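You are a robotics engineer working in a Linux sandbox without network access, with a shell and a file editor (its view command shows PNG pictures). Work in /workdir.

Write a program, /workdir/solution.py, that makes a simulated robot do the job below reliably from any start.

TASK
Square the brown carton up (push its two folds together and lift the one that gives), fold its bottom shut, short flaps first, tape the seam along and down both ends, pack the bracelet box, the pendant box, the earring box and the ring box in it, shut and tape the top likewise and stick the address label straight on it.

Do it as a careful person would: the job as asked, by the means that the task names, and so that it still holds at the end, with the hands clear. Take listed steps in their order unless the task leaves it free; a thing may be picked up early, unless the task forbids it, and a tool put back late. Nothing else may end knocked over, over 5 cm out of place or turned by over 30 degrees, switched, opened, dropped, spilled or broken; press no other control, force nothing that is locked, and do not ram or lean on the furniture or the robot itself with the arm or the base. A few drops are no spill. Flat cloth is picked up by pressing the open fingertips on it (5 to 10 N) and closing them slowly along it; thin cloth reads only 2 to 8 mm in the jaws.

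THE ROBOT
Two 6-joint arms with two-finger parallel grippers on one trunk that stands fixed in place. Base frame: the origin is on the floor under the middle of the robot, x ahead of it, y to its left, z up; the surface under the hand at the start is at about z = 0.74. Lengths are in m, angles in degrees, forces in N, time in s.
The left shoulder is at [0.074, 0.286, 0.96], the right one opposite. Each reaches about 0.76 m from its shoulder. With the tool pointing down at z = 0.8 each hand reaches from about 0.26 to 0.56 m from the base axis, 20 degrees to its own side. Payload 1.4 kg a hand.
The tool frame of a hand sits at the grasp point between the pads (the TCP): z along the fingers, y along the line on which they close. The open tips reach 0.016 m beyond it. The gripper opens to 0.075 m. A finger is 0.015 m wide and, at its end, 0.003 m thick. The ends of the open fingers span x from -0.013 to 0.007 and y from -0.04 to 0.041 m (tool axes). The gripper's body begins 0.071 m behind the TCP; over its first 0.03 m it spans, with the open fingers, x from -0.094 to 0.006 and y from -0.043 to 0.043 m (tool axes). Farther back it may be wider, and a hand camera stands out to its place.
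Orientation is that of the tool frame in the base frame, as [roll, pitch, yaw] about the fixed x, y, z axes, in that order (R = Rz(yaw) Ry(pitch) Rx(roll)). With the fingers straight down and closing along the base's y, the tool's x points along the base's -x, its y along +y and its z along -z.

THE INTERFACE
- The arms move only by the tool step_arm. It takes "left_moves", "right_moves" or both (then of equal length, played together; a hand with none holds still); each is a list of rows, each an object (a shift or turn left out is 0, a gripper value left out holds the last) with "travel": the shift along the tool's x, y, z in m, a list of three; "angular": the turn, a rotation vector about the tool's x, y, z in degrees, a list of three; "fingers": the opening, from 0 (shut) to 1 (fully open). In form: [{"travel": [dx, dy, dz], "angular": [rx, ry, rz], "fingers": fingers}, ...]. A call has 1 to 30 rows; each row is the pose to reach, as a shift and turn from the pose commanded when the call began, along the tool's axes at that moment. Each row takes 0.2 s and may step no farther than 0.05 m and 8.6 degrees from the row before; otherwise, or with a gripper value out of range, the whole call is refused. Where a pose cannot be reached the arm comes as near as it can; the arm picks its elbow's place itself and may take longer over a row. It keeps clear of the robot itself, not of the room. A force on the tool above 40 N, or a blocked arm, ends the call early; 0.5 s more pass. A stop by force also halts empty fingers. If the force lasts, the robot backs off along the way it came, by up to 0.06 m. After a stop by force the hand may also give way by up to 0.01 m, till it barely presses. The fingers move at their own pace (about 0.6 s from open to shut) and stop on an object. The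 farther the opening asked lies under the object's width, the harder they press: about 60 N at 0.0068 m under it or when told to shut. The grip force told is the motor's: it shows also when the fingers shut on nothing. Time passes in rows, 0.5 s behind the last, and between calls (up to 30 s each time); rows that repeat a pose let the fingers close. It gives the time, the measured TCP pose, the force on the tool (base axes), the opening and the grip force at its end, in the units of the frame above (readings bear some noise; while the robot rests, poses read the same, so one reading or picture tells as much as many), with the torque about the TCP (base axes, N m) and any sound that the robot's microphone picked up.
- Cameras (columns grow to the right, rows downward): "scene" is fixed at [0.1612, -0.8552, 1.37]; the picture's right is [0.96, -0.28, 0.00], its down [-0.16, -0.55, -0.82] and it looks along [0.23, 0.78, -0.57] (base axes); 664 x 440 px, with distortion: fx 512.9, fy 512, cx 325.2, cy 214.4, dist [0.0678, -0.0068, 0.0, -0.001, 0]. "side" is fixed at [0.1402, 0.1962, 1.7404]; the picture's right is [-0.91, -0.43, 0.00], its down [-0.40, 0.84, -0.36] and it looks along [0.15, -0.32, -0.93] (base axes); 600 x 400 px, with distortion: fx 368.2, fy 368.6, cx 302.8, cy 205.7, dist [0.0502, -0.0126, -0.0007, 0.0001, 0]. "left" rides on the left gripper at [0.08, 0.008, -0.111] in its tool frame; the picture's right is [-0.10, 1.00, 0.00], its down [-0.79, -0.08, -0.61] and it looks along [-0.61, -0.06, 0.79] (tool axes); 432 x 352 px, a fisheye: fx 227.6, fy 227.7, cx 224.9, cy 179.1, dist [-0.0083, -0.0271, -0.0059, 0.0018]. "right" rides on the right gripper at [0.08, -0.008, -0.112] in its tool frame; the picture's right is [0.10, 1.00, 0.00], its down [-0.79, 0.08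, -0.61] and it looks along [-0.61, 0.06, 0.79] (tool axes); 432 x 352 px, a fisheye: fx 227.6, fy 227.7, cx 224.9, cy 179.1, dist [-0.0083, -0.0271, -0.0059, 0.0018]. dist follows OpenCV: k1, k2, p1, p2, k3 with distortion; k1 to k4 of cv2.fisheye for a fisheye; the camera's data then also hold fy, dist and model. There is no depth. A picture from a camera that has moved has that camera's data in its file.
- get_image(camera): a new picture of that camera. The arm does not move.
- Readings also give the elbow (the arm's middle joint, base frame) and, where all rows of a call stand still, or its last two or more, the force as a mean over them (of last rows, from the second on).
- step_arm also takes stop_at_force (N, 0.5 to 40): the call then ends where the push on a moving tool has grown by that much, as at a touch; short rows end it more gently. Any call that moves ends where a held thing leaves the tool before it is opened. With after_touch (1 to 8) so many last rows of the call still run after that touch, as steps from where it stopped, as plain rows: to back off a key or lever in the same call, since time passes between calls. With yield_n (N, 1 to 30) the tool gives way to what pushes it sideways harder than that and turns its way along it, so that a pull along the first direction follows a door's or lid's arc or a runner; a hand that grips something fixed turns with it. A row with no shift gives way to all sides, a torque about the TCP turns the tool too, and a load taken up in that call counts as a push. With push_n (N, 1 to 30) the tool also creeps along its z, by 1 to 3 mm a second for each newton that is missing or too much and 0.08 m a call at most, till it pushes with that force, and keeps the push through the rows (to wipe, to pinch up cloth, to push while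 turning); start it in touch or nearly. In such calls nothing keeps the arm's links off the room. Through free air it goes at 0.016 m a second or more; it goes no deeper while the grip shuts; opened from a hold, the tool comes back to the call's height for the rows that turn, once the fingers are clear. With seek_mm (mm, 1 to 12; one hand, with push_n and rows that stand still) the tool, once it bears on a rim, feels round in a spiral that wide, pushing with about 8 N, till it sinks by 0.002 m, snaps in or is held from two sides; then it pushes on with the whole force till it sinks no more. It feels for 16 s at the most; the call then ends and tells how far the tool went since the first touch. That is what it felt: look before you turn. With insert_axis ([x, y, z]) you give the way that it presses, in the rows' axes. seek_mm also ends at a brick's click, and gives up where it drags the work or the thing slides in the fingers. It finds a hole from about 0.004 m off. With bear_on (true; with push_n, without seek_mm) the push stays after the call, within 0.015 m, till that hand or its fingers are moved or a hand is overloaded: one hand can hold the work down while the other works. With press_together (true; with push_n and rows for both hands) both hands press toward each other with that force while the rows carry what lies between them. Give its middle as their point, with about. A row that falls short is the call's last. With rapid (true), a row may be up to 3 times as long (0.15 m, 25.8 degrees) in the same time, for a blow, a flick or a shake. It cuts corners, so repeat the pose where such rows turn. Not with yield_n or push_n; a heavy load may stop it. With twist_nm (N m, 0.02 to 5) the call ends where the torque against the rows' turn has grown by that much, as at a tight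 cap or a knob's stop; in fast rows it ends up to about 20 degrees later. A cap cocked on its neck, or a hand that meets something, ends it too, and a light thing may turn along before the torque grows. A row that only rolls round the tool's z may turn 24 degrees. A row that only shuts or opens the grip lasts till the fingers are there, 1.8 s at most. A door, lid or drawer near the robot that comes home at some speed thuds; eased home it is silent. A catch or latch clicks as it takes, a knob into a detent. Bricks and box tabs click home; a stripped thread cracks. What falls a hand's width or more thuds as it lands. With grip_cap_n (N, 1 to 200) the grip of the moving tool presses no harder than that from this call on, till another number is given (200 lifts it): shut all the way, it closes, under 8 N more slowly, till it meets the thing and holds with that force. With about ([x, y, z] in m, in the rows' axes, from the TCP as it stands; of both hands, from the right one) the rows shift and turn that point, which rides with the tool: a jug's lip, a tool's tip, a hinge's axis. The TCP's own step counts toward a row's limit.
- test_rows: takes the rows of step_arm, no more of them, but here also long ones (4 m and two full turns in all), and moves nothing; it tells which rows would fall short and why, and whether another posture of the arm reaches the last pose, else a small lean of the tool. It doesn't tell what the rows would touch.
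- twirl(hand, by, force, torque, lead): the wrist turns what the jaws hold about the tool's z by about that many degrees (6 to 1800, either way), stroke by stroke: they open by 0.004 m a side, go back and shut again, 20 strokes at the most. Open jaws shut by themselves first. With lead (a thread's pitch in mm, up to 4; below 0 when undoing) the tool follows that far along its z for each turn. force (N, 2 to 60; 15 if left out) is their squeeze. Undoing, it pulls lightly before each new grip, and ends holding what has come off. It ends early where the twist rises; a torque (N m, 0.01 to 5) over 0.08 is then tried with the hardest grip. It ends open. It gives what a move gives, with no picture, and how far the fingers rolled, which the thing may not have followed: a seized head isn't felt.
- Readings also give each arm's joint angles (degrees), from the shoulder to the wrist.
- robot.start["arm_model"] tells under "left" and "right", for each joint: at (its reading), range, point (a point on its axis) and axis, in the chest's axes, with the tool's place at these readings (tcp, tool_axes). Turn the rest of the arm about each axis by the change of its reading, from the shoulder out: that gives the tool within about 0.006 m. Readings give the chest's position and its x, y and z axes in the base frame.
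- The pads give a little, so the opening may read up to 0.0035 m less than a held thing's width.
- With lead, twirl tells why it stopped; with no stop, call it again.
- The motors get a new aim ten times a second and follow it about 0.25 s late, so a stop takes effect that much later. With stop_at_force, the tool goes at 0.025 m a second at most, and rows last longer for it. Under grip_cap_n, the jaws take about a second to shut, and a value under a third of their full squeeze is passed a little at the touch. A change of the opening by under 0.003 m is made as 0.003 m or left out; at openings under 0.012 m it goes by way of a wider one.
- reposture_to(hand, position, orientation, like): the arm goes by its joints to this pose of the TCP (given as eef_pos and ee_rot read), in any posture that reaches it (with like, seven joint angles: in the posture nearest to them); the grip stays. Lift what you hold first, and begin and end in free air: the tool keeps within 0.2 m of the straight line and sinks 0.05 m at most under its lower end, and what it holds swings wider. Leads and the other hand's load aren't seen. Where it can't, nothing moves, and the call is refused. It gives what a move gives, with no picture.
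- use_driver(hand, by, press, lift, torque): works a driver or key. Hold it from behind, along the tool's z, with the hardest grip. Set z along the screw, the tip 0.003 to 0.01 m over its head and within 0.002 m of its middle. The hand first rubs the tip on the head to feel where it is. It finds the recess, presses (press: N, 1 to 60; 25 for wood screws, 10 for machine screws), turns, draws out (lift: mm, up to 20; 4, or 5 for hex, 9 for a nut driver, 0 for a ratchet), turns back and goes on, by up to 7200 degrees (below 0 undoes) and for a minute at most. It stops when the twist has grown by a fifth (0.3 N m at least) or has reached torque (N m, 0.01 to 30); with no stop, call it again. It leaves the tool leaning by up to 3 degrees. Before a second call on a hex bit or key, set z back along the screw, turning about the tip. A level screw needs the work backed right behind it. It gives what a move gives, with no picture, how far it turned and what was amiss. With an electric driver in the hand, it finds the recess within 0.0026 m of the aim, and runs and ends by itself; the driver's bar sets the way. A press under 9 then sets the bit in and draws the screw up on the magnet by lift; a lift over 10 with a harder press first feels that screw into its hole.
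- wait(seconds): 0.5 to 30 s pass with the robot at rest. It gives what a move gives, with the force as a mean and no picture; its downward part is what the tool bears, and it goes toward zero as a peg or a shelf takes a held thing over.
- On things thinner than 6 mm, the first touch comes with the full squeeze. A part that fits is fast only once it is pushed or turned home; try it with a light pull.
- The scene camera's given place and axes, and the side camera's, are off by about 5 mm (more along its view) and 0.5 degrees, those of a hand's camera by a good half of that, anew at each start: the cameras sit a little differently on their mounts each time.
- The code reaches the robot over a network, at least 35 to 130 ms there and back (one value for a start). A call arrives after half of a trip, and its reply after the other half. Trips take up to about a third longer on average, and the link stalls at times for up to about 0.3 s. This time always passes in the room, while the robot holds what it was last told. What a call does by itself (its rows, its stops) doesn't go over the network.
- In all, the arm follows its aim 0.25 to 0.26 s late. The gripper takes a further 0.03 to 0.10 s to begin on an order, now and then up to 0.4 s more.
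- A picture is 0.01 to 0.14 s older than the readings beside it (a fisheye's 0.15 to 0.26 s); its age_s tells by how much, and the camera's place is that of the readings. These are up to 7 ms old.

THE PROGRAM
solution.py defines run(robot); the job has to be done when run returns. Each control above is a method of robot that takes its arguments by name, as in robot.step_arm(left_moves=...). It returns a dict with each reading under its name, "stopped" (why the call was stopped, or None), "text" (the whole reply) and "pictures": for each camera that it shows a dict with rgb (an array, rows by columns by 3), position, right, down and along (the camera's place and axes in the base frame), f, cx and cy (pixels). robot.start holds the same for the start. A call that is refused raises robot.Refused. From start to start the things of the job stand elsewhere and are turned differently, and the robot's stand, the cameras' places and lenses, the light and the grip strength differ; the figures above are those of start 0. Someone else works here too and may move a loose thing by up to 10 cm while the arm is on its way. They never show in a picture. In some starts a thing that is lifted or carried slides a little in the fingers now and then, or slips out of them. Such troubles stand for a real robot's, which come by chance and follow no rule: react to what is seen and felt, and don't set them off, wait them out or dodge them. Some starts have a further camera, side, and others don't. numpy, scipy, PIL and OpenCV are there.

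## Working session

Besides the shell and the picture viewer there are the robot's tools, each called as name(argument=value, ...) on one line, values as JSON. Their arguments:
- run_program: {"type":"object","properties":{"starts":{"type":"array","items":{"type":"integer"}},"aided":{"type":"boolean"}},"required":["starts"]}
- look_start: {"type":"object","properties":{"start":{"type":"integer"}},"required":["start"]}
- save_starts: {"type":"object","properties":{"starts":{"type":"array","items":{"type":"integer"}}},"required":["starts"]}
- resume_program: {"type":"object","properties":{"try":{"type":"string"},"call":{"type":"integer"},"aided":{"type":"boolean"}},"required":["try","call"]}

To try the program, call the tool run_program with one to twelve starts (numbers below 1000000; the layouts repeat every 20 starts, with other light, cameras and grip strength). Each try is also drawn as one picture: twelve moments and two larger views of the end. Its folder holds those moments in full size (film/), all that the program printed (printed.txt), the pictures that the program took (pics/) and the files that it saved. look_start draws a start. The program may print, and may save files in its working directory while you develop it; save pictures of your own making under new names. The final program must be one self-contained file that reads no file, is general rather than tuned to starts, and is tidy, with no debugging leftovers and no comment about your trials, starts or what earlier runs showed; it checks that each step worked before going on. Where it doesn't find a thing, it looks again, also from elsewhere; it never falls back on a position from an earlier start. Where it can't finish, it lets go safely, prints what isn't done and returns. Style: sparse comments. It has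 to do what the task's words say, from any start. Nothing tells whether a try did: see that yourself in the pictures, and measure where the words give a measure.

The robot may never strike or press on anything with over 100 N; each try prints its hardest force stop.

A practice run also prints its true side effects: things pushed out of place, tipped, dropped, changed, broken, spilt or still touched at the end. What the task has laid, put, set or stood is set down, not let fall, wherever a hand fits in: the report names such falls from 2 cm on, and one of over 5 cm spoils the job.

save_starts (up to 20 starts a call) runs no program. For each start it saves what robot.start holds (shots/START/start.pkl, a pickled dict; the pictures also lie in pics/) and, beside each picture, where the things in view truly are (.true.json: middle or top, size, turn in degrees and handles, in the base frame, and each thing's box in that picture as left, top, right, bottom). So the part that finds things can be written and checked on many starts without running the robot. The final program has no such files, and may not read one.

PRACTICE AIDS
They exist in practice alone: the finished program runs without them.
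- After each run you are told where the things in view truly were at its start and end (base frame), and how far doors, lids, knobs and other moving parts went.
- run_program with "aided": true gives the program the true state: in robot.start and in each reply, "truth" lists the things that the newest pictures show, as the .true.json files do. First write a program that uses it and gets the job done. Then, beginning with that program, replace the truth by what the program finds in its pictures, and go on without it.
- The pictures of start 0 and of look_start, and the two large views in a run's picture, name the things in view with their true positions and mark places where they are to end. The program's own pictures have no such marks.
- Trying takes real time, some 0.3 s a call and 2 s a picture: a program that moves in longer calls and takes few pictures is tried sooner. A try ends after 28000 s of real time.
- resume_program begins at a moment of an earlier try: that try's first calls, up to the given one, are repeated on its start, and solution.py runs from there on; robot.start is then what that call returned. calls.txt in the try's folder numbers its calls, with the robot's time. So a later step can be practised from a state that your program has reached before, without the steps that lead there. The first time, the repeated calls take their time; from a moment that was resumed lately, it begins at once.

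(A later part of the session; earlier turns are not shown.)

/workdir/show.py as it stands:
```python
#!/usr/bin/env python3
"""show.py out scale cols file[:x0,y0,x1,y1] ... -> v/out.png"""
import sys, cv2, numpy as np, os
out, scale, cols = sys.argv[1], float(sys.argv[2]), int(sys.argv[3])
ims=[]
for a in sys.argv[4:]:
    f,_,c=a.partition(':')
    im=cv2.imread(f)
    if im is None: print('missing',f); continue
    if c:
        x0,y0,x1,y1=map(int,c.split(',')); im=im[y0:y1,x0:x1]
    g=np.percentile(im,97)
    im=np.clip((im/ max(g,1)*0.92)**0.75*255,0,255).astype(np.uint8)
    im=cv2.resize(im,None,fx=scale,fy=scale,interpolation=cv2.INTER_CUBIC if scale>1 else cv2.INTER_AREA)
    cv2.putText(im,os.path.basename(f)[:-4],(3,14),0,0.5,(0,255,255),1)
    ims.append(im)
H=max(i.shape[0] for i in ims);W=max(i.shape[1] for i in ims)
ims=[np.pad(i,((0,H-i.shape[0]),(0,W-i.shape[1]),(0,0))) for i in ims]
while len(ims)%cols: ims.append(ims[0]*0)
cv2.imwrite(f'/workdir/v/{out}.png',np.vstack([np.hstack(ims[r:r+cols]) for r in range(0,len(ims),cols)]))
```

```bash
cd /workdir && ./show.py a 1.0 2 start0/pics/000_scene.png start0/pics/000_side.png start0/pics/000_left.png start0/pics/000_right.png; nproc; free -g
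```

```text
2
               total        used        free      shared  buff/cache   available
Mem:               3           0           3           0           0           3
Swap:              0           0           0
```

View /workdir/v/a.png

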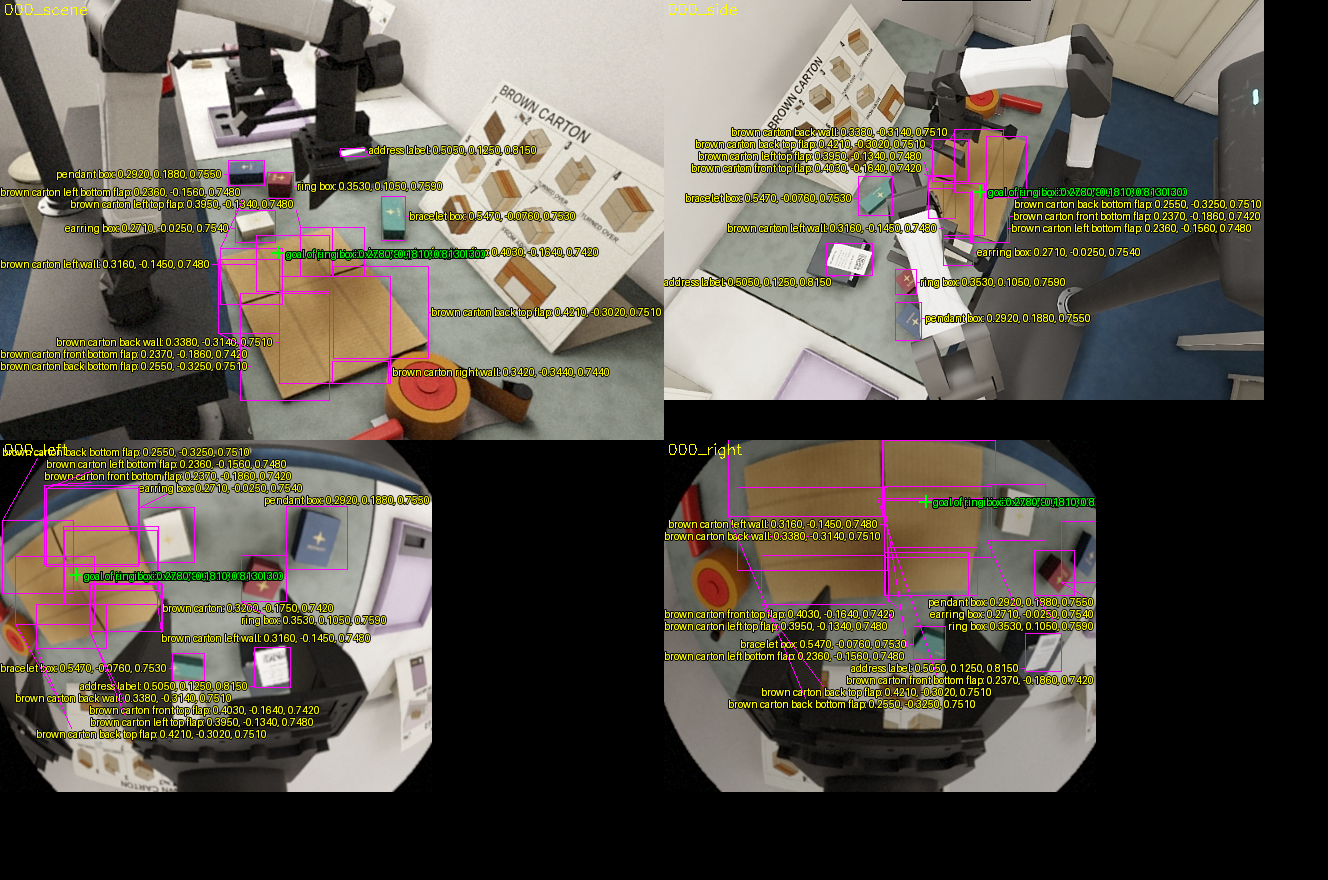

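```bash
cd /workdir && ls runs/059*/ | head -20; for r in 059 061 062; do echo "== $r"; sed -n '/^def run/,$p' runs/${r}*/solution.py | cut -c1-210; done
```

```text
calls.txt
ck_cut.pkl
ck_ready.pkl
ck_top.pkl
film
film.png
log.txt
pics
printed.txt
solution.py
== 059
def run(robot):
    watchdog(900)
    A,e=restore(robot,'058_start17','long'); snap(A,'side'); room=Room(A); H=0.1675
    def see(up):
        snap(A,'side'); S=stand_truth(A,H); room.things['carton']=shut_hull(S,H,up); return S
    slide(room,see(0.056),[37,90,36,90],frame(turn(Z,-40),(0.38,-0.17,TABLE+H))); room.park()
    S=see(0.056)
    gun=A.M@frame(turn(Z,21),(0.509,-0.485,0.769))
    gun=gun@frame(p=(-0.05,-0.018,0))@frame(turn(Z,10))@frame(p=(0.05,0.018,0))
    T=gun@G; above=shifted(T,-T[:3,2]*0.1)
    room.travel('right',shifted(above,Z*0.04),0.06)
    A.go(right=[above,shifted(T,-T[:3,2]*0.02)],speed=0.1,hold=1); A.settle('right'); A.go(right=T,speed=0.04,hold=1)
    A.grip('right',0)
    A.load['right']=(6.5,at(inv(G),(0.03,0,0))); room.held['right']=at(inv(G),GUN)
    A.go(right=shifted(T,Z*0.12),speed=0.08,hold=1)
    room.travel('right',roller_pose(S,0.16,-0.03,-68),rate=25)
    shut_long_flaps(room,S); S=see(0)
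    checkpoint(A,'ready',S=S,T=T)
    stroke=tape_start(room,S)
    A.go(left=A.told('left'),hold=1,push=dict(left=0*Z))
    A.go(left=shifted(A.told('left'),0.05*Z),speed=0.08); carton_truth(A)
    gap,hold=hold_plan(room,S); print('hold',gap,(inv(S)@hold[1])[:3])
    room.travel('left',hold[0],0.0); A.settle('left')
    A.go(left=hold[1],speed=0.04,hold=1); A.go(left=hold[1],hold=2,push=dict(left=-20*Z)); st(A,'held'); snap(A); carton_truth(A)
    checkpoint(A,'top',S=S,lead=stroke.lead,T=T)
    tape_end(room,stroke); snap(A)
    checkpoint(A,'cut',S=S,T=T)

== 061
def run(robot):
    watchdog(1200)
    A,e=restore(robot,'040_start17','bent'); room=Room(A); H=0.1675
    def see(up):
        snap(A,'side'); S=stand_truth(A,H); room.things['carton']=shut_hull(S,H,up); return S
    see(0.072); room.park()
    slide(room,see(0.072),[0,24,0,24],frame(turn(Z,-90),(0.41,-0.14,TABLE+H))); room.park()
    S=see(0.072); checkpoint(A,'bent')
    fold_pair(room,S,24,144); room.park()
    S=see(0.072); checkpoint(A,'short')
    gap,hand,path=bend_plan(room,S,2,[0,80,0,80],48)
    room.travel(hand,path[0],0.03); A.settle(hand); A.go(**{hand:path[1]},speed=0.1); A.grip(hand,0)
    for i,f in ((2,6),(3,12),(3,18),(4,18),(4,18),(5,18)):
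        A.go(**{hand:path[i]},speed=0.05,spin=10,hold=4,push={hand:-f*Z}); st(A,f'bend {12*(i-1)} {f}',[hand]); carton_truth(A)

== 062
def run(robot):
    watchdog(600)
    A,e=restore(robot,'026_start17','cal'); F=e['F']; room=Room(A); snap(A,'side'); t=truth(A)['address label']
    c=at(F@inv(flat_truth(A)),t['centre']); L=frame(turn(Z,t['yaw']+90),c); print(c)
    room.things['feeder']=[solid(L@frame(p=(0.033,0,-0.0375)),0.118,0.12,0.075)]
    grip=lambda pitch,aside,side: fingertip(np.eye(4),(-0.035,0,0),turn(Z,aside)@turn(Y,pitch)@X,side*turn(Z,aside)@Y)
    for side in (1,-1):
        for aside in (-30,-15,0):
            g=grip(15,aside,side); print(side,aside,room.ease('left',np.array([L@g,shifted(L@g,vec(-0.05,0,0.01))]),0.03,room.solids()))
    g=grip(15,-15,1); T=L@g
    room.travel('left',shifted(T,vec(-0.05,0,0.02)),0.03); A.settle('left'); snap(A,'left')
    A.go(left=T,speed=0.04,hold=1); A.settle('left'); st(A,'in',['left']); snap(A,'left','scene')
    A.grip('left',0); st(A,'grip',['left']); ltruth(A); snap(A,'left')
    for d in ((0,0,0.015),(0.0,0,0.04),(-0.01,0,0.07),(-0.03,0,0.1)):
        A.go(left=shifted(T,L[:3,:3]@d),speed=0.04,hold=1); st(A,'peel',['left']); ltruth(A); snap(A,'left')
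    snap(A,'scene')
    checkpoint(A,'peeled',F=F,g=g)
    goal=frame(turn(Z,0),(0.47,-0.08,0.75))
    g2=grip(30,-15,1)
    A.go(left=shifted(goal@g2,0.09*Z),speed=0.1,hold=1); A.settle('left'); ltruth(A); snap(A,'left','scene')
    for z in (0.05,0.03,0.015,0.006):
        A.go(left=shifted(goal@g2,z*Z),speed=0.03,hold=1); st(A,'lay',['left']); ltruth(A); snap(A,'left')
    P=lambda x,z: fingertip(goal,(x,0,z),(0,0.7,-1),-Y)
    room.travel('right',P(0.03,0.05),0.0); A.settle('right')
    A.go(right=P(0.03,0.003),speed=0.04,hold=1); A.go(right=P(0.03,0.0),hold=2,push=dict(right=-8*Z)); ltruth(A,'pressed'); snap(A,'left','scene')
    A.grip('left',0.012); ltruth(A,'opened'); snap(A,'left')
    A.go(left=shifted(goal@g2,vec(-0.04,0,0.012)),speed=0.03,hold=1); st(A,'out'); ltruth(A,'out'); snap(A,'left')
    A.go(left=shifted(goal@g2,vec(-0.07,0,0.06)),speed=0.08,hold=1)
    A.go(right=P(-0.045,0.0),speed=0.03,hold=1); ltruth(A,'wiped'); snap(A,'left')
    A.go(right=P(-0.045,0.05),speed=0.05,push=dict(right=0*Z)); room.park(); ltruth(A,'end'); snap(A,'scene')
```

```bash
cd /workdir && grep -E "grip|bend|pair|pushed|slid|press|carton c" runs/059*/log.txt | cut -c1-170 | head -48; echo; grep -v route runs/062*/log.txt | cut -c1-170 | head -30
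```

```text
    carton c[ 0.397 -0.142  0.859] rpy[-90.1  -0.  -52. ] skew 88 bot[36.6, 89.3, 35.4, 88.1] top[0.8, -0.0, nan, nan] n8 err0.7
slide right 0.037790470129936325
[368.3] grip stop=None | r p[ 0.379 -0.057  0.952] lag[-1  1 -2] 0.3d F[-4 -9  0] w2.6
    carton c[ 0.399 -0.141  0.859] rpy[-90.   -0.3 -50.9] skew 88 bot[36.6, 89.3, 36.5, 88.1] top[nan, nan, 0.4, -0.0] n10 err0.5
[369.9] slid stop=None | r p[ 0.342 -0.09   0.951] lag[-1  0 -3] 0.6d F[ 1  7 -1] w2.6
    carton c[ 0.38  -0.168  0.859] rpy[-89.9  -0.1 -39.5] skew 88 bot[36.6, 89.3, 35.8, 88.1] top[nan, nan, -0.3, -0.0] n10 err0.8
    carton c[ 0.38  -0.167  0.859] rpy[-90.   -0.1 -39.3] skew 88 bot[36.6, 89.3, 35.8, 88.1] top[0.8, nan, nan, -0.0] n10 err0.5
    carton c[ 0.38  -0.167  0.859] rpy[-90.1  -0.  -39.3] skew 88 bot[36.6, 89.3, 35.8, 88.1] top[0.8, -0.0, nan, nan] n9 err0.5
[408.7] press stop=None | l p[ 0.351 -0.141  0.967] lag[2 0 6] 1.1d F[  6 -10   5] w74.9
    carton c[ 0.38  -0.168  0.859] rpy[-90.   -0.1 -39.3] skew 88 bot[42.4, 89.3, 44.7, 88.3] top[nan, nan, nan, -0.0] n9 err0.5
[409.9] press stop=None | l p[ 0.35  -0.147  0.953] lag[ 2 -6  7] 2.1d F[-1  0 10] w50.5
    carton c[ 0.38  -0.169  0.859] rpy[-89.9  -0.1 -39. ] skew 87 bot[59.4, 89.3, 67.3, 88.8] top[nan, nan, nan, -0.0] n9 err0.5
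[411.2] press stop=None | l p[ 0.351 -0.149  0.929] lag[ 3 -8  7] 2.4d F[-2  0 13] w30.0
    carton c[ 0.379 -0.169  0.859] rpy[-89.9   0.1 -39.3] skew 87 bot[89.8, 90.0, 90.3, 90.0] top[nan, nan, nan, -0.0] n9 err0.6
[412.2] press stop=None | l p[ 0.349 -0.15   0.926] lag[ 1 -8  3] 2.2d F[-4  0 21] w30.0
    carton c[ 0.38  -0.169  0.859] rpy[-90.   -0.1 -39.2] skew 87 bot[90.1, 90.0, 90.4, 90.1] top[nan, nan, nan, -0.0] n9 err0.3
    carton c[ 0.38  -0.169  0.859] rpy[-90.   -0.1 -39.2] skew 87 bot[90.1, 90.0, 90.4, 90.1] top[nan, nan, nan, -0.0] n9 err0.3
    carton c[ 0.382 -0.167  0.859] rpy[-90.   -0.1 -39.2] skew 87 bot[90.3, 90.1, 90.4, 90.2] top[nan, nan, nan, -0.0] n9 err0.3
    carton c[ 0.38  -0.169  0.859] rpy[-90.    0.1 -39.1] skew 87 bot[90.3, 90.1, 90.3, 90.1] top[nan, nan, 0.9, nan] n9 err0.4

[0.6457 0.1095 0.815 ]
1 -30 [0.0089 0.0566]
1 -15 [0.0109 0.0588]
1 0 [0.0129 0.0603]
-1 -30 [0.0094 0.058 ]
-1 -15 [0.0112 0.0564]
-1 0 [0.0129 0.0603]
[66.9] in stop=None | l p[0.592 0.111 0.813] lag[-4  0 -6] 1.3d F[ 0 -1  3] w30.0
[68.3] grip stop=None | l p[0.595 0.112 0.822] lag[0 1 3] 1.3d F[-6  1  5] w0.3
  label  {'centre': [0.642, 0.101, 0.82], 'size': [0.06, 0.1, 0.0], 'yaw': -88.0, 'tilt': 3, 'foot_top_z': [0.815, 0.825]}
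[69.7] peel stop=None | l p[0.592 0.114 0.825] lag[-4  3 -9] 1.0d F[ 4 -3 -7] w0.3
  label  {'centre': [0.638, 0.104, 0.821], 'size': [0.06, 0.1, 0.0], 'yaw': -88.0, 'tilt': 4, 'foot_top_z': [0.815, 0.827]}
[71.5] peel stop=None | l p[0.592 0.116 0.848] lag[ -4   4 -11] 1.8d F[ 5 -3 -5] w0.3
  label  {'centre': [0.637, 0.106, 0.833], 'size': [0.06, 0.1, 0.0], 'yaw': -88.0, 'tilt': 20, 'foot_top_z': [0.815, 0.851]}
[73.3] peel stop=None | l p[0.584 0.113 0.879] lag[ -2   2 -10] 1.3d F[ 6 -2 -6] w0.3
  label  {'centre': [0.626, 0.104, 0.86], 'size': [0.06, 0.1, 0.0], 'yaw': -88.0, 'tilt': 26, 'foot_top_z': [0.838, 0.882]}
[75.3] peel stop=None | l p[0.565 0.112 0.912] lag[-1  1 -7] 0.8d F[ 7 -2 -5] w0.3
  label  {'centre': [0.607, 0.103, 0.892], 'size': [0.06, 0.1, 0.0], 'yaw': -88.0, 'tilt': 26, 'foot_top_z': [0.87, 0.914]}
CHECKPOINT peeled call 62
  label  {'centre': [0.454, -0.082, 0.813], 'size': [0.06, 0.1, 0.0], 'yaw': -91.0, 'tilt': 40, 'foot_top_z': [0.779, 0.846]}
[82.7] lay stop=None | l p[ 0.421 -0.079  0.811] lag[-1 -2  3] 0.4d F[-4  5  4] w0.3
  label  {'centre': [0.458, -0.084, 0.779], 'size': [0.06, 0.1, 0.0], 'yaw': -91.0, 'tilt': 33, 'foot_top_z': [0.75, 0.808]}
[84.5] lay stop=None | l p[ 0.421 -0.079  0.789] lag[-1 -3  1] 0.4d F[-4  6  5] w0.3
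  label  {'centre': [0.462, -0.087, 0.769], 'size': [0.06, 0.1, 0.0], 'yaw': -93.0, 'tilt': 19, 'foot_top_z': [0.75, 0.787]}
[86.1] lay stop=None | l p[ 0.421 -0.079  0.775] lag[-1 -2  3] 0.4d F[-5  6  6] w0.3
  label  {'centre': [0.464, -0.086, 0.762], 'size': [0.06, 0.1, 0.0], 'yaw': -92.0, 'tilt': 9, 'foot_top_z': [0.75, 0.774]}
[87.5] lay stop=None | l p[ 0.424 -0.081  0.773] lag[ 2 -5  9] 2.1d F[-4  5  6] w0.3
  label  {'centre': [0.467, -0.087, 0.761], 'size': [0.06, 0.1, 0.0], 'yaw': -91.0, 'tilt': 6, 'foot_top_z': [0.751, 0.771]}
  label pressed {'centre': [0.468, -0.088, 0.759], 'size': [0.06, 0.1, 0.0], 'yaw': -91.0, 'tilt': 5, 'foot_top_z': [0.749, 0.769]}
  label opened {'centre': [0.467, -0.087, 0.753], 'size': [0.06, 0.1, 0.0], 'yaw': -91.0, 'tilt': 2, 'foot_top_z': [0.748, 0.758]}
```

```bash
cd /workdir; grep -v route runs/062*/log.txt | cut -c1-170 | tail -6; echo; sed -n '/^def run/,$p' runs/058*/solution.py | cut -c1-200; grep -E "grip|bend|pair|pushed" runs/058*/log.txt | cut -c1-190 | head -16; echo; grep -E "bend [0-9]" runs/061*/log.txt | cut -c1-120;  echo; sed -n '/^def run/,$p' runs/027*/solution.py | cut -c1-220; grep -E "^\[" runs/027*/log.txt runs/027*/printed.txt -h | cut -c1-170 | head -24
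```

```text
  label pressed {'centre': [0.468, -0.088, 0.759], 'size': [0.06, 0.1, 0.0], 'yaw': -91.0, 'tilt': 5, 'foot_top_z': [0.749, 0.769]}
  label opened {'centre': [0.467, -0.087, 0.753], 'size': [0.06, 0.1, 0.0], 'yaw': -91.0, 'tilt': 2, 'foot_top_z': [0.748, 0.758]}
[98.0] out stop=None | l p[ 0.383 -0.074  0.768] lag[ 1  2 -2] 0.5d F[ 4 -4 -6] w12.2 | r p[ 0.501 -0.088  0.769] lag[1 1 6] 0.8d F[-1  0 13] w0.0
  label out {'centre': [0.467, -0.087, 0.752], 'size': [0.06, 0.1, 0.0], 'yaw': -91.0, 'tilt': 2, 'foot_top_z': [0.748, 0.756]}
  label wiped {'centre': [0.426, -0.089, 0.752], 'size': [0.06, 0.1, 0.0], 'yaw': -82.0, 'tilt': 2, 'foot_top_z': [0.748, 0.755]}
  label end {'centre': [0.415, -0.092, 0.75], 'size': [0.06, 0.1, 0.0], 'yaw': -80.0, 'tilt': 2, 'foot_top_z': [0.748, 0.751]}

def run(robot):
    watchdog(900)
    A,e=restore(robot,'042_start17','short'); snap(A,'side'); room=Room(A); H=0.1675
    def see(up):
        snap(A,'side'); S=stand_truth(A,H); room.things['carton']=shut_hull(S,H,up); return S
    slide(room,see(0.072),[0,90,0,90],frame(turn(Z,-92),(0.40,-0.14,TABLE+H))); room.park()
    bend(room,see(0.072),2,[0,90,0,90],80); room.park()
    bend(room,see(0.072),0,[0,90,41,90],80); room.park()
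    slide(room,see(0.056),[41,90,41,90],frame(turn(Z,-40),(0.38,-0.17,TABLE+H))); room.park()
    S=see(0.056)
    checkpoint(A,'long',S=S)
    gun=A.M@frame(turn(Z,21),(0.509,-0.485,0.769))
    gun=gun@frame(p=(-0.05,-0.018,0))@frame(turn(Z,10))@frame(p=(0.05,0.018,0))
    T=gun@G; above=shifted(T,-T[:3,2]*0.1)
    room.travel('right',shifted(above,Z*0.04),0.06)
    A.go(right=[above,shifted(T,-T[:3,2]*0.02)],speed=0.1,hold=1); A.settle('right'); A.go(right=T,speed=0.04,hold=1); st(A,'at')
    A.grip('right',0); st(A,'grip'); gun_truth(A); print('gun from hand',A.pose('right')@inv(G))
    A.load['right']=(6.5,at(inv(G),(0.03,0,0))); room.held['right']=at(inv(G),GUN)
    A.go(right=shifted(T,Z*0.12),speed=0.08,hold=1); st(A,'lift')
    room.travel('right',roller_pose(S,0.16,-0.03,-68),rate=25); st(A,'up')
    shut_long_flaps(room,S); S=see(0)
    checkpoint(A,'ready',S=S)
    stroke=tape_start(room,S)
    A.go(left=A.told('left'),hold=1,push=dict(left=0*Z))
    A.go(left=shifted(A.told('left'),0.05*Z),speed=0.08); carton_truth(A)
    gap,hold=hold_plan(room,S); print('hold',gap,(inv(S)@hold[1])[:3])
    room.travel('left',hold[0],0.0); A.settle('left')
    A.go(left=hold[1],speed=0.04,hold=1); A.go(left=hold[1],hold=2,push=dict(left=-20*Z)); st(A,'held'); snap(A); carton_truth(A)
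    checkpoint(A,'top',S=S,lead=stroke.lead)
    tape_end(room,stroke); snap(A)
    checkpoint(A,'cut',S=S)

[264.7] grip stop=None | l p[ 0.307 -0.113  0.955] lag[ -1   1 -10] 1.4d F[-1  1  0] w2.6
bend 2 left 0.017904867322780495
[287.0] grip stop=None | l p[ 0.472 -0.056  0.963] lag[ 0  0 -2] 0.6d F[-7  4  1] w2.6
[288.9] bend stop=None | l p[ 0.453 -0.054  0.956] lag[ 0  2 -5] 1.6d F[ 5 -1  3] w2.6
[290.7] bend stop=None | l p[ 0.436 -0.053  0.947] lag[ 0  2 -5] 0.9d F[ 5 -2  2] w2.6
[292.6] bend stop=None | l p[ 0.424 -0.051  0.932] lag[ 1  4 -4] 0.7d F[0 2 8] w2.6
[294.4] bend stop=None | l p[ 0.417 -0.05   0.914] lag[ 1  4 -3] 0.9d F[2 1 7] w2.6
bend 0 left 0.015739744411679368
[317.1] grip stop=None | l p[ 0.325 -0.047  0.961] lag[ 0  0 -4] 0.7d F[-6  4  1] w2.6
[319.1] bend stop=None | l p[ 0.346 -0.049  0.958] lag[ 1 -1 -4] 3.1d F[-6  1  6] w2.6
[321.0] bend stop=None | l p[ 0.362 -0.05   0.949] lag[ 0  0 -3] 3.7d F[-6  1  7] w2.6
[323.1] bend stop=None | l p[ 0.374 -0.051  0.936] lag[ 0 -1 -1] 3.5d F[-7  1  9] w2.6
[325.0] bend stop=None | l p[ 0.382 -0.051  0.917] lag[1 0 0] 2.2d F[-5 -1 10] w2.6
[346.6] grip stop=None | l p[ 0.436 -0.058  0.95 ] lag[ 2  0 -1] 0.3d F[ 6 -4  1] w2.6
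[367.6] grip stop=None | l p[0.307 0.388 1.   ] lag[ 1 -1  4] 1.4d F[5 1 3] w29.7 | r p[ 0.489 -0.518  0.768] lag[ 3 -4  1] 1.1d F[ 0 -3  4] w21.8

[288.0] bend 12 6 stop=None | l p[ 0.472 -0.052  0.963] lag[0 2 0] 0.6d F[ 5 -2  3] w2.6
[290.6] bend 24 12 stop=None | l p[ 0.463 -0.049  0.961] lag[2 5 1] 4.0d F[ 5  0 10] w3.3
[292.2] bend 24 18 stop=None | l p[ 0.463 -0.049  0.959] lag[ 2  5 -1] 2.3d F[ 0  2 20] w4.0
[294.8] bend 36 18 stop=None | l p[ 0.455 -0.047  0.956] lag[5 7 2] 3.5d F[ 4  0 15] w5.9
[296.4] bend 36 18 stop=None | l p[ 0.455 -0.048  0.956] lag[5 6 2] 2.3d F[-2  4 13] w5.0
[299.0] bend 48 18 stop=None | l p[ 0.443 -0.048  0.936] lag[ 1  6 -9] 3.2d F[-1  1 14] w2.6

def run(robot):
    watchdog(900)
    A,e=restore(robot,'026_start17','cal'); F=e['F']
    TL=tool((0,0,0),(0.3,0.42,-1),(-1,0.15,0)); cl=CORN[np.argmax(at(TL,CORN)@vec(0,1,-0.5))]
    L=lambda a,b,z,T=TL: F@shifted(T,vec(a,b,z)-at(T,cl))
    def where(tag):
        p=at(inv(F)@A.pose('left'),cl); st(A,tag); print('      corner',np.round(p*1000,1)); return p
    R=lambda a,z,b=-0.1: tip(F,(a,b,z),(-0.5,0.1,-1),-Y)
    def C(t,r=0.132,o=0.003):
        b=-0.095; o=np.interp(t,(40,90),(0.0,0.005)); r=np.interp(t,(40,90),(0.126,0.115)); t=np.radians(t)
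        return R(0.1+r*np.cos(t)+o*np.sin(t),0.003+r*np.sin(t)-o*np.cos(t),b)
    A.go(left=L(0.0,-0.135,0.16),right=R(0.255,0.16),fingers=0)
    A.go(left=L(0.0,-0.135,0.03),right=R(0.255,0.03),hold=1); where('above')
    A.go(left=L(0.0,-0.135,-0.002),right=R(0.25,0.002),speed=0.03,hold=1); z0=where('down')[2]-0.002
    line=lambda s: L(0.0,-0.1175+s*0.9,z0+0.007-s*0.3)
    A.go(left=line(-0.035),speed=0.05,hold=1); where('start')
    A.go(left=line(-0.012),speed=0.03,hold=1); where('mid'); A.correct('left')
    A.go(left=line(0.008),speed=0.02,hold=1); p=where('adv'); angles(A)
    A.go(left=L(0.0,-0.107,z0),speed=0.02,hold=1); p=where('land'); angles(A)
    A.go(left=L(0.0,p[1],z0+0.002),speed=0.02,hold=2,push=dict(left=-Z*12)); p=where('press'); angles(A)
    snap(A,'left'); shift=p[1]+0.116; print('shift',shift); F0=F; F=F@frame(p=(0,shift,0))
    A.go(right=R(0.228,0.003,-0.095),speed=0.02,hold=1); st(A,'touch'); angles(A)
    for t in (8,20):
        A.go(right=C(t),speed=0.03,hold=1); st(A,f't{t}'); angles(A)
    checkpoint(A,'sq',F=F)
    last=20
    for top in (90,105,115,125,135):
        A.go(right=[C(t) for t in range(last,top+1,4)],speed=0.08,hold=1); snap(A,'side'); A.wait(); st(A,f't{top}',['right']); angles(A)
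        last=max(top-75,20)
        A.go(right=[C(t) for t in range(top,last-1,-5)],speed=0.08,hold=1); snap(A,'scene'); A.wait(); angles(A)

[59.6] above stop=None | l p[ 0.328 -0.128  0.781] lag[-6  0 -3] 0.8d F[0 0 2] w0.0 | r p[ 0.375 -0.387  0.781] lag[-1  1 -3] 0.5d F[1 0 2] w0.0
[61.6] down stop=None | l p[ 0.333 -0.128  0.762] lag[-1 -1  9] 0.4d F[-2  0  8] w0.0 | r p[ 0.376 -0.386  0.759] lag[-1 -3  2] 0.7d F[ 0 -2  6] w0.0
[63.0] start stop=None | l p[ 0.318 -0.124  0.771] lag[-1  4 -7] 0.7d F[ 4 -8 -4] w0.0 | r p[ 0.376 -0.386  0.759] lag[-1 -3  2] 0.8d F[ 0 -2  7] w0.0
[64.6] mid stop=None | l p[ 0.339 -0.13   0.773] lag[-1 -2  3] 0.5d F[-6 10  2] w0.0 | r p[ 0.376 -0.385  0.759] lag[-1 -3  2] 0.9d F[ 0 -2  7] w0.0
[66.4] adv stop=None | l p[ 0.357 -0.13   0.766] lag[-1 -2  2] 0.4d F[-5  9  3] w0.0 | r p[ 0.376 -0.385  0.759] lag[-1 -3  2] 0.9d F[ 0 -2  6] w0.0
[67.6] land stop=None | l p[ 0.36  -0.132  0.765] lag[-2 -4  6] 0.4d F[-7  9  3] w0.0 | r p[ 0.376 -0.385  0.759] lag[-1 -3  2] 0.9d F[ 0 -2  7] w0.0
[68.8] press stop=None | l p[ 0.358 -0.131  0.762] lag[-2 -4  1] 0.7d F[-2 -1 17] w0.0 | r p[ 0.376 -0.386  0.758] lag[ 0 -3  2] 0.9d F[-1 -1  6] w0.0
[71.1] touch stop=None | l p[ 0.357 -0.132  0.762] lag[-3 -4  1] 0.7d F[-3 -1 16] w0.0 | r p[ 0.382 -0.375  0.757] lag[ -5 -14   0] 1.8d F[  5 -12  -1] w0.0
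[72.5] t8 stop=None | l p[ 0.358 -0.131  0.762] lag[-2 -4  1] 0.6d F[-3  0 16] w0.0 | r p[ 0.386 -0.373  0.768] lag[  0 -16  -7] 2.8d F[ 5 -8 -4] w0.0
[74.3] t20 stop=None | l p[ 0.36  -0.131  0.763] lag[-1 -4  1] 0.7d F[-2  0 16] w0.0 | r p[ 0.39  -0.368  0.794] lag[  3 -17  -6] 3.2d F[ 0 -5 -5] w0.0
[79.2] t90 stop=None | r p[ 0.392 -0.252  0.869] lag[  5 -11  -3] 2.9d F[ 8 -4  0] w0.0
[87.4] t105 stop=None | r p[ 0.385 -0.218  0.867] lag[-2 -9 -3] 1.6d F[ 7 -4  0] w0.0
[95.6] t115 stop=None | r p[ 0.384 -0.197  0.863] lag[-3 -6 -1] 1.6d F[-1 -2  3] w0.0
[103.9] t125 stop=None | r p[ 0.384 -0.178  0.854] lag[-3 -5 -1] 1.4d F[ 0 -3  5] w0.0
[112.0] t135 stop=None | r p[ 0.384 -0.162  0.844] lag[-3 -5  1] 0.8d F[ 0 -3  6] w0.0
```

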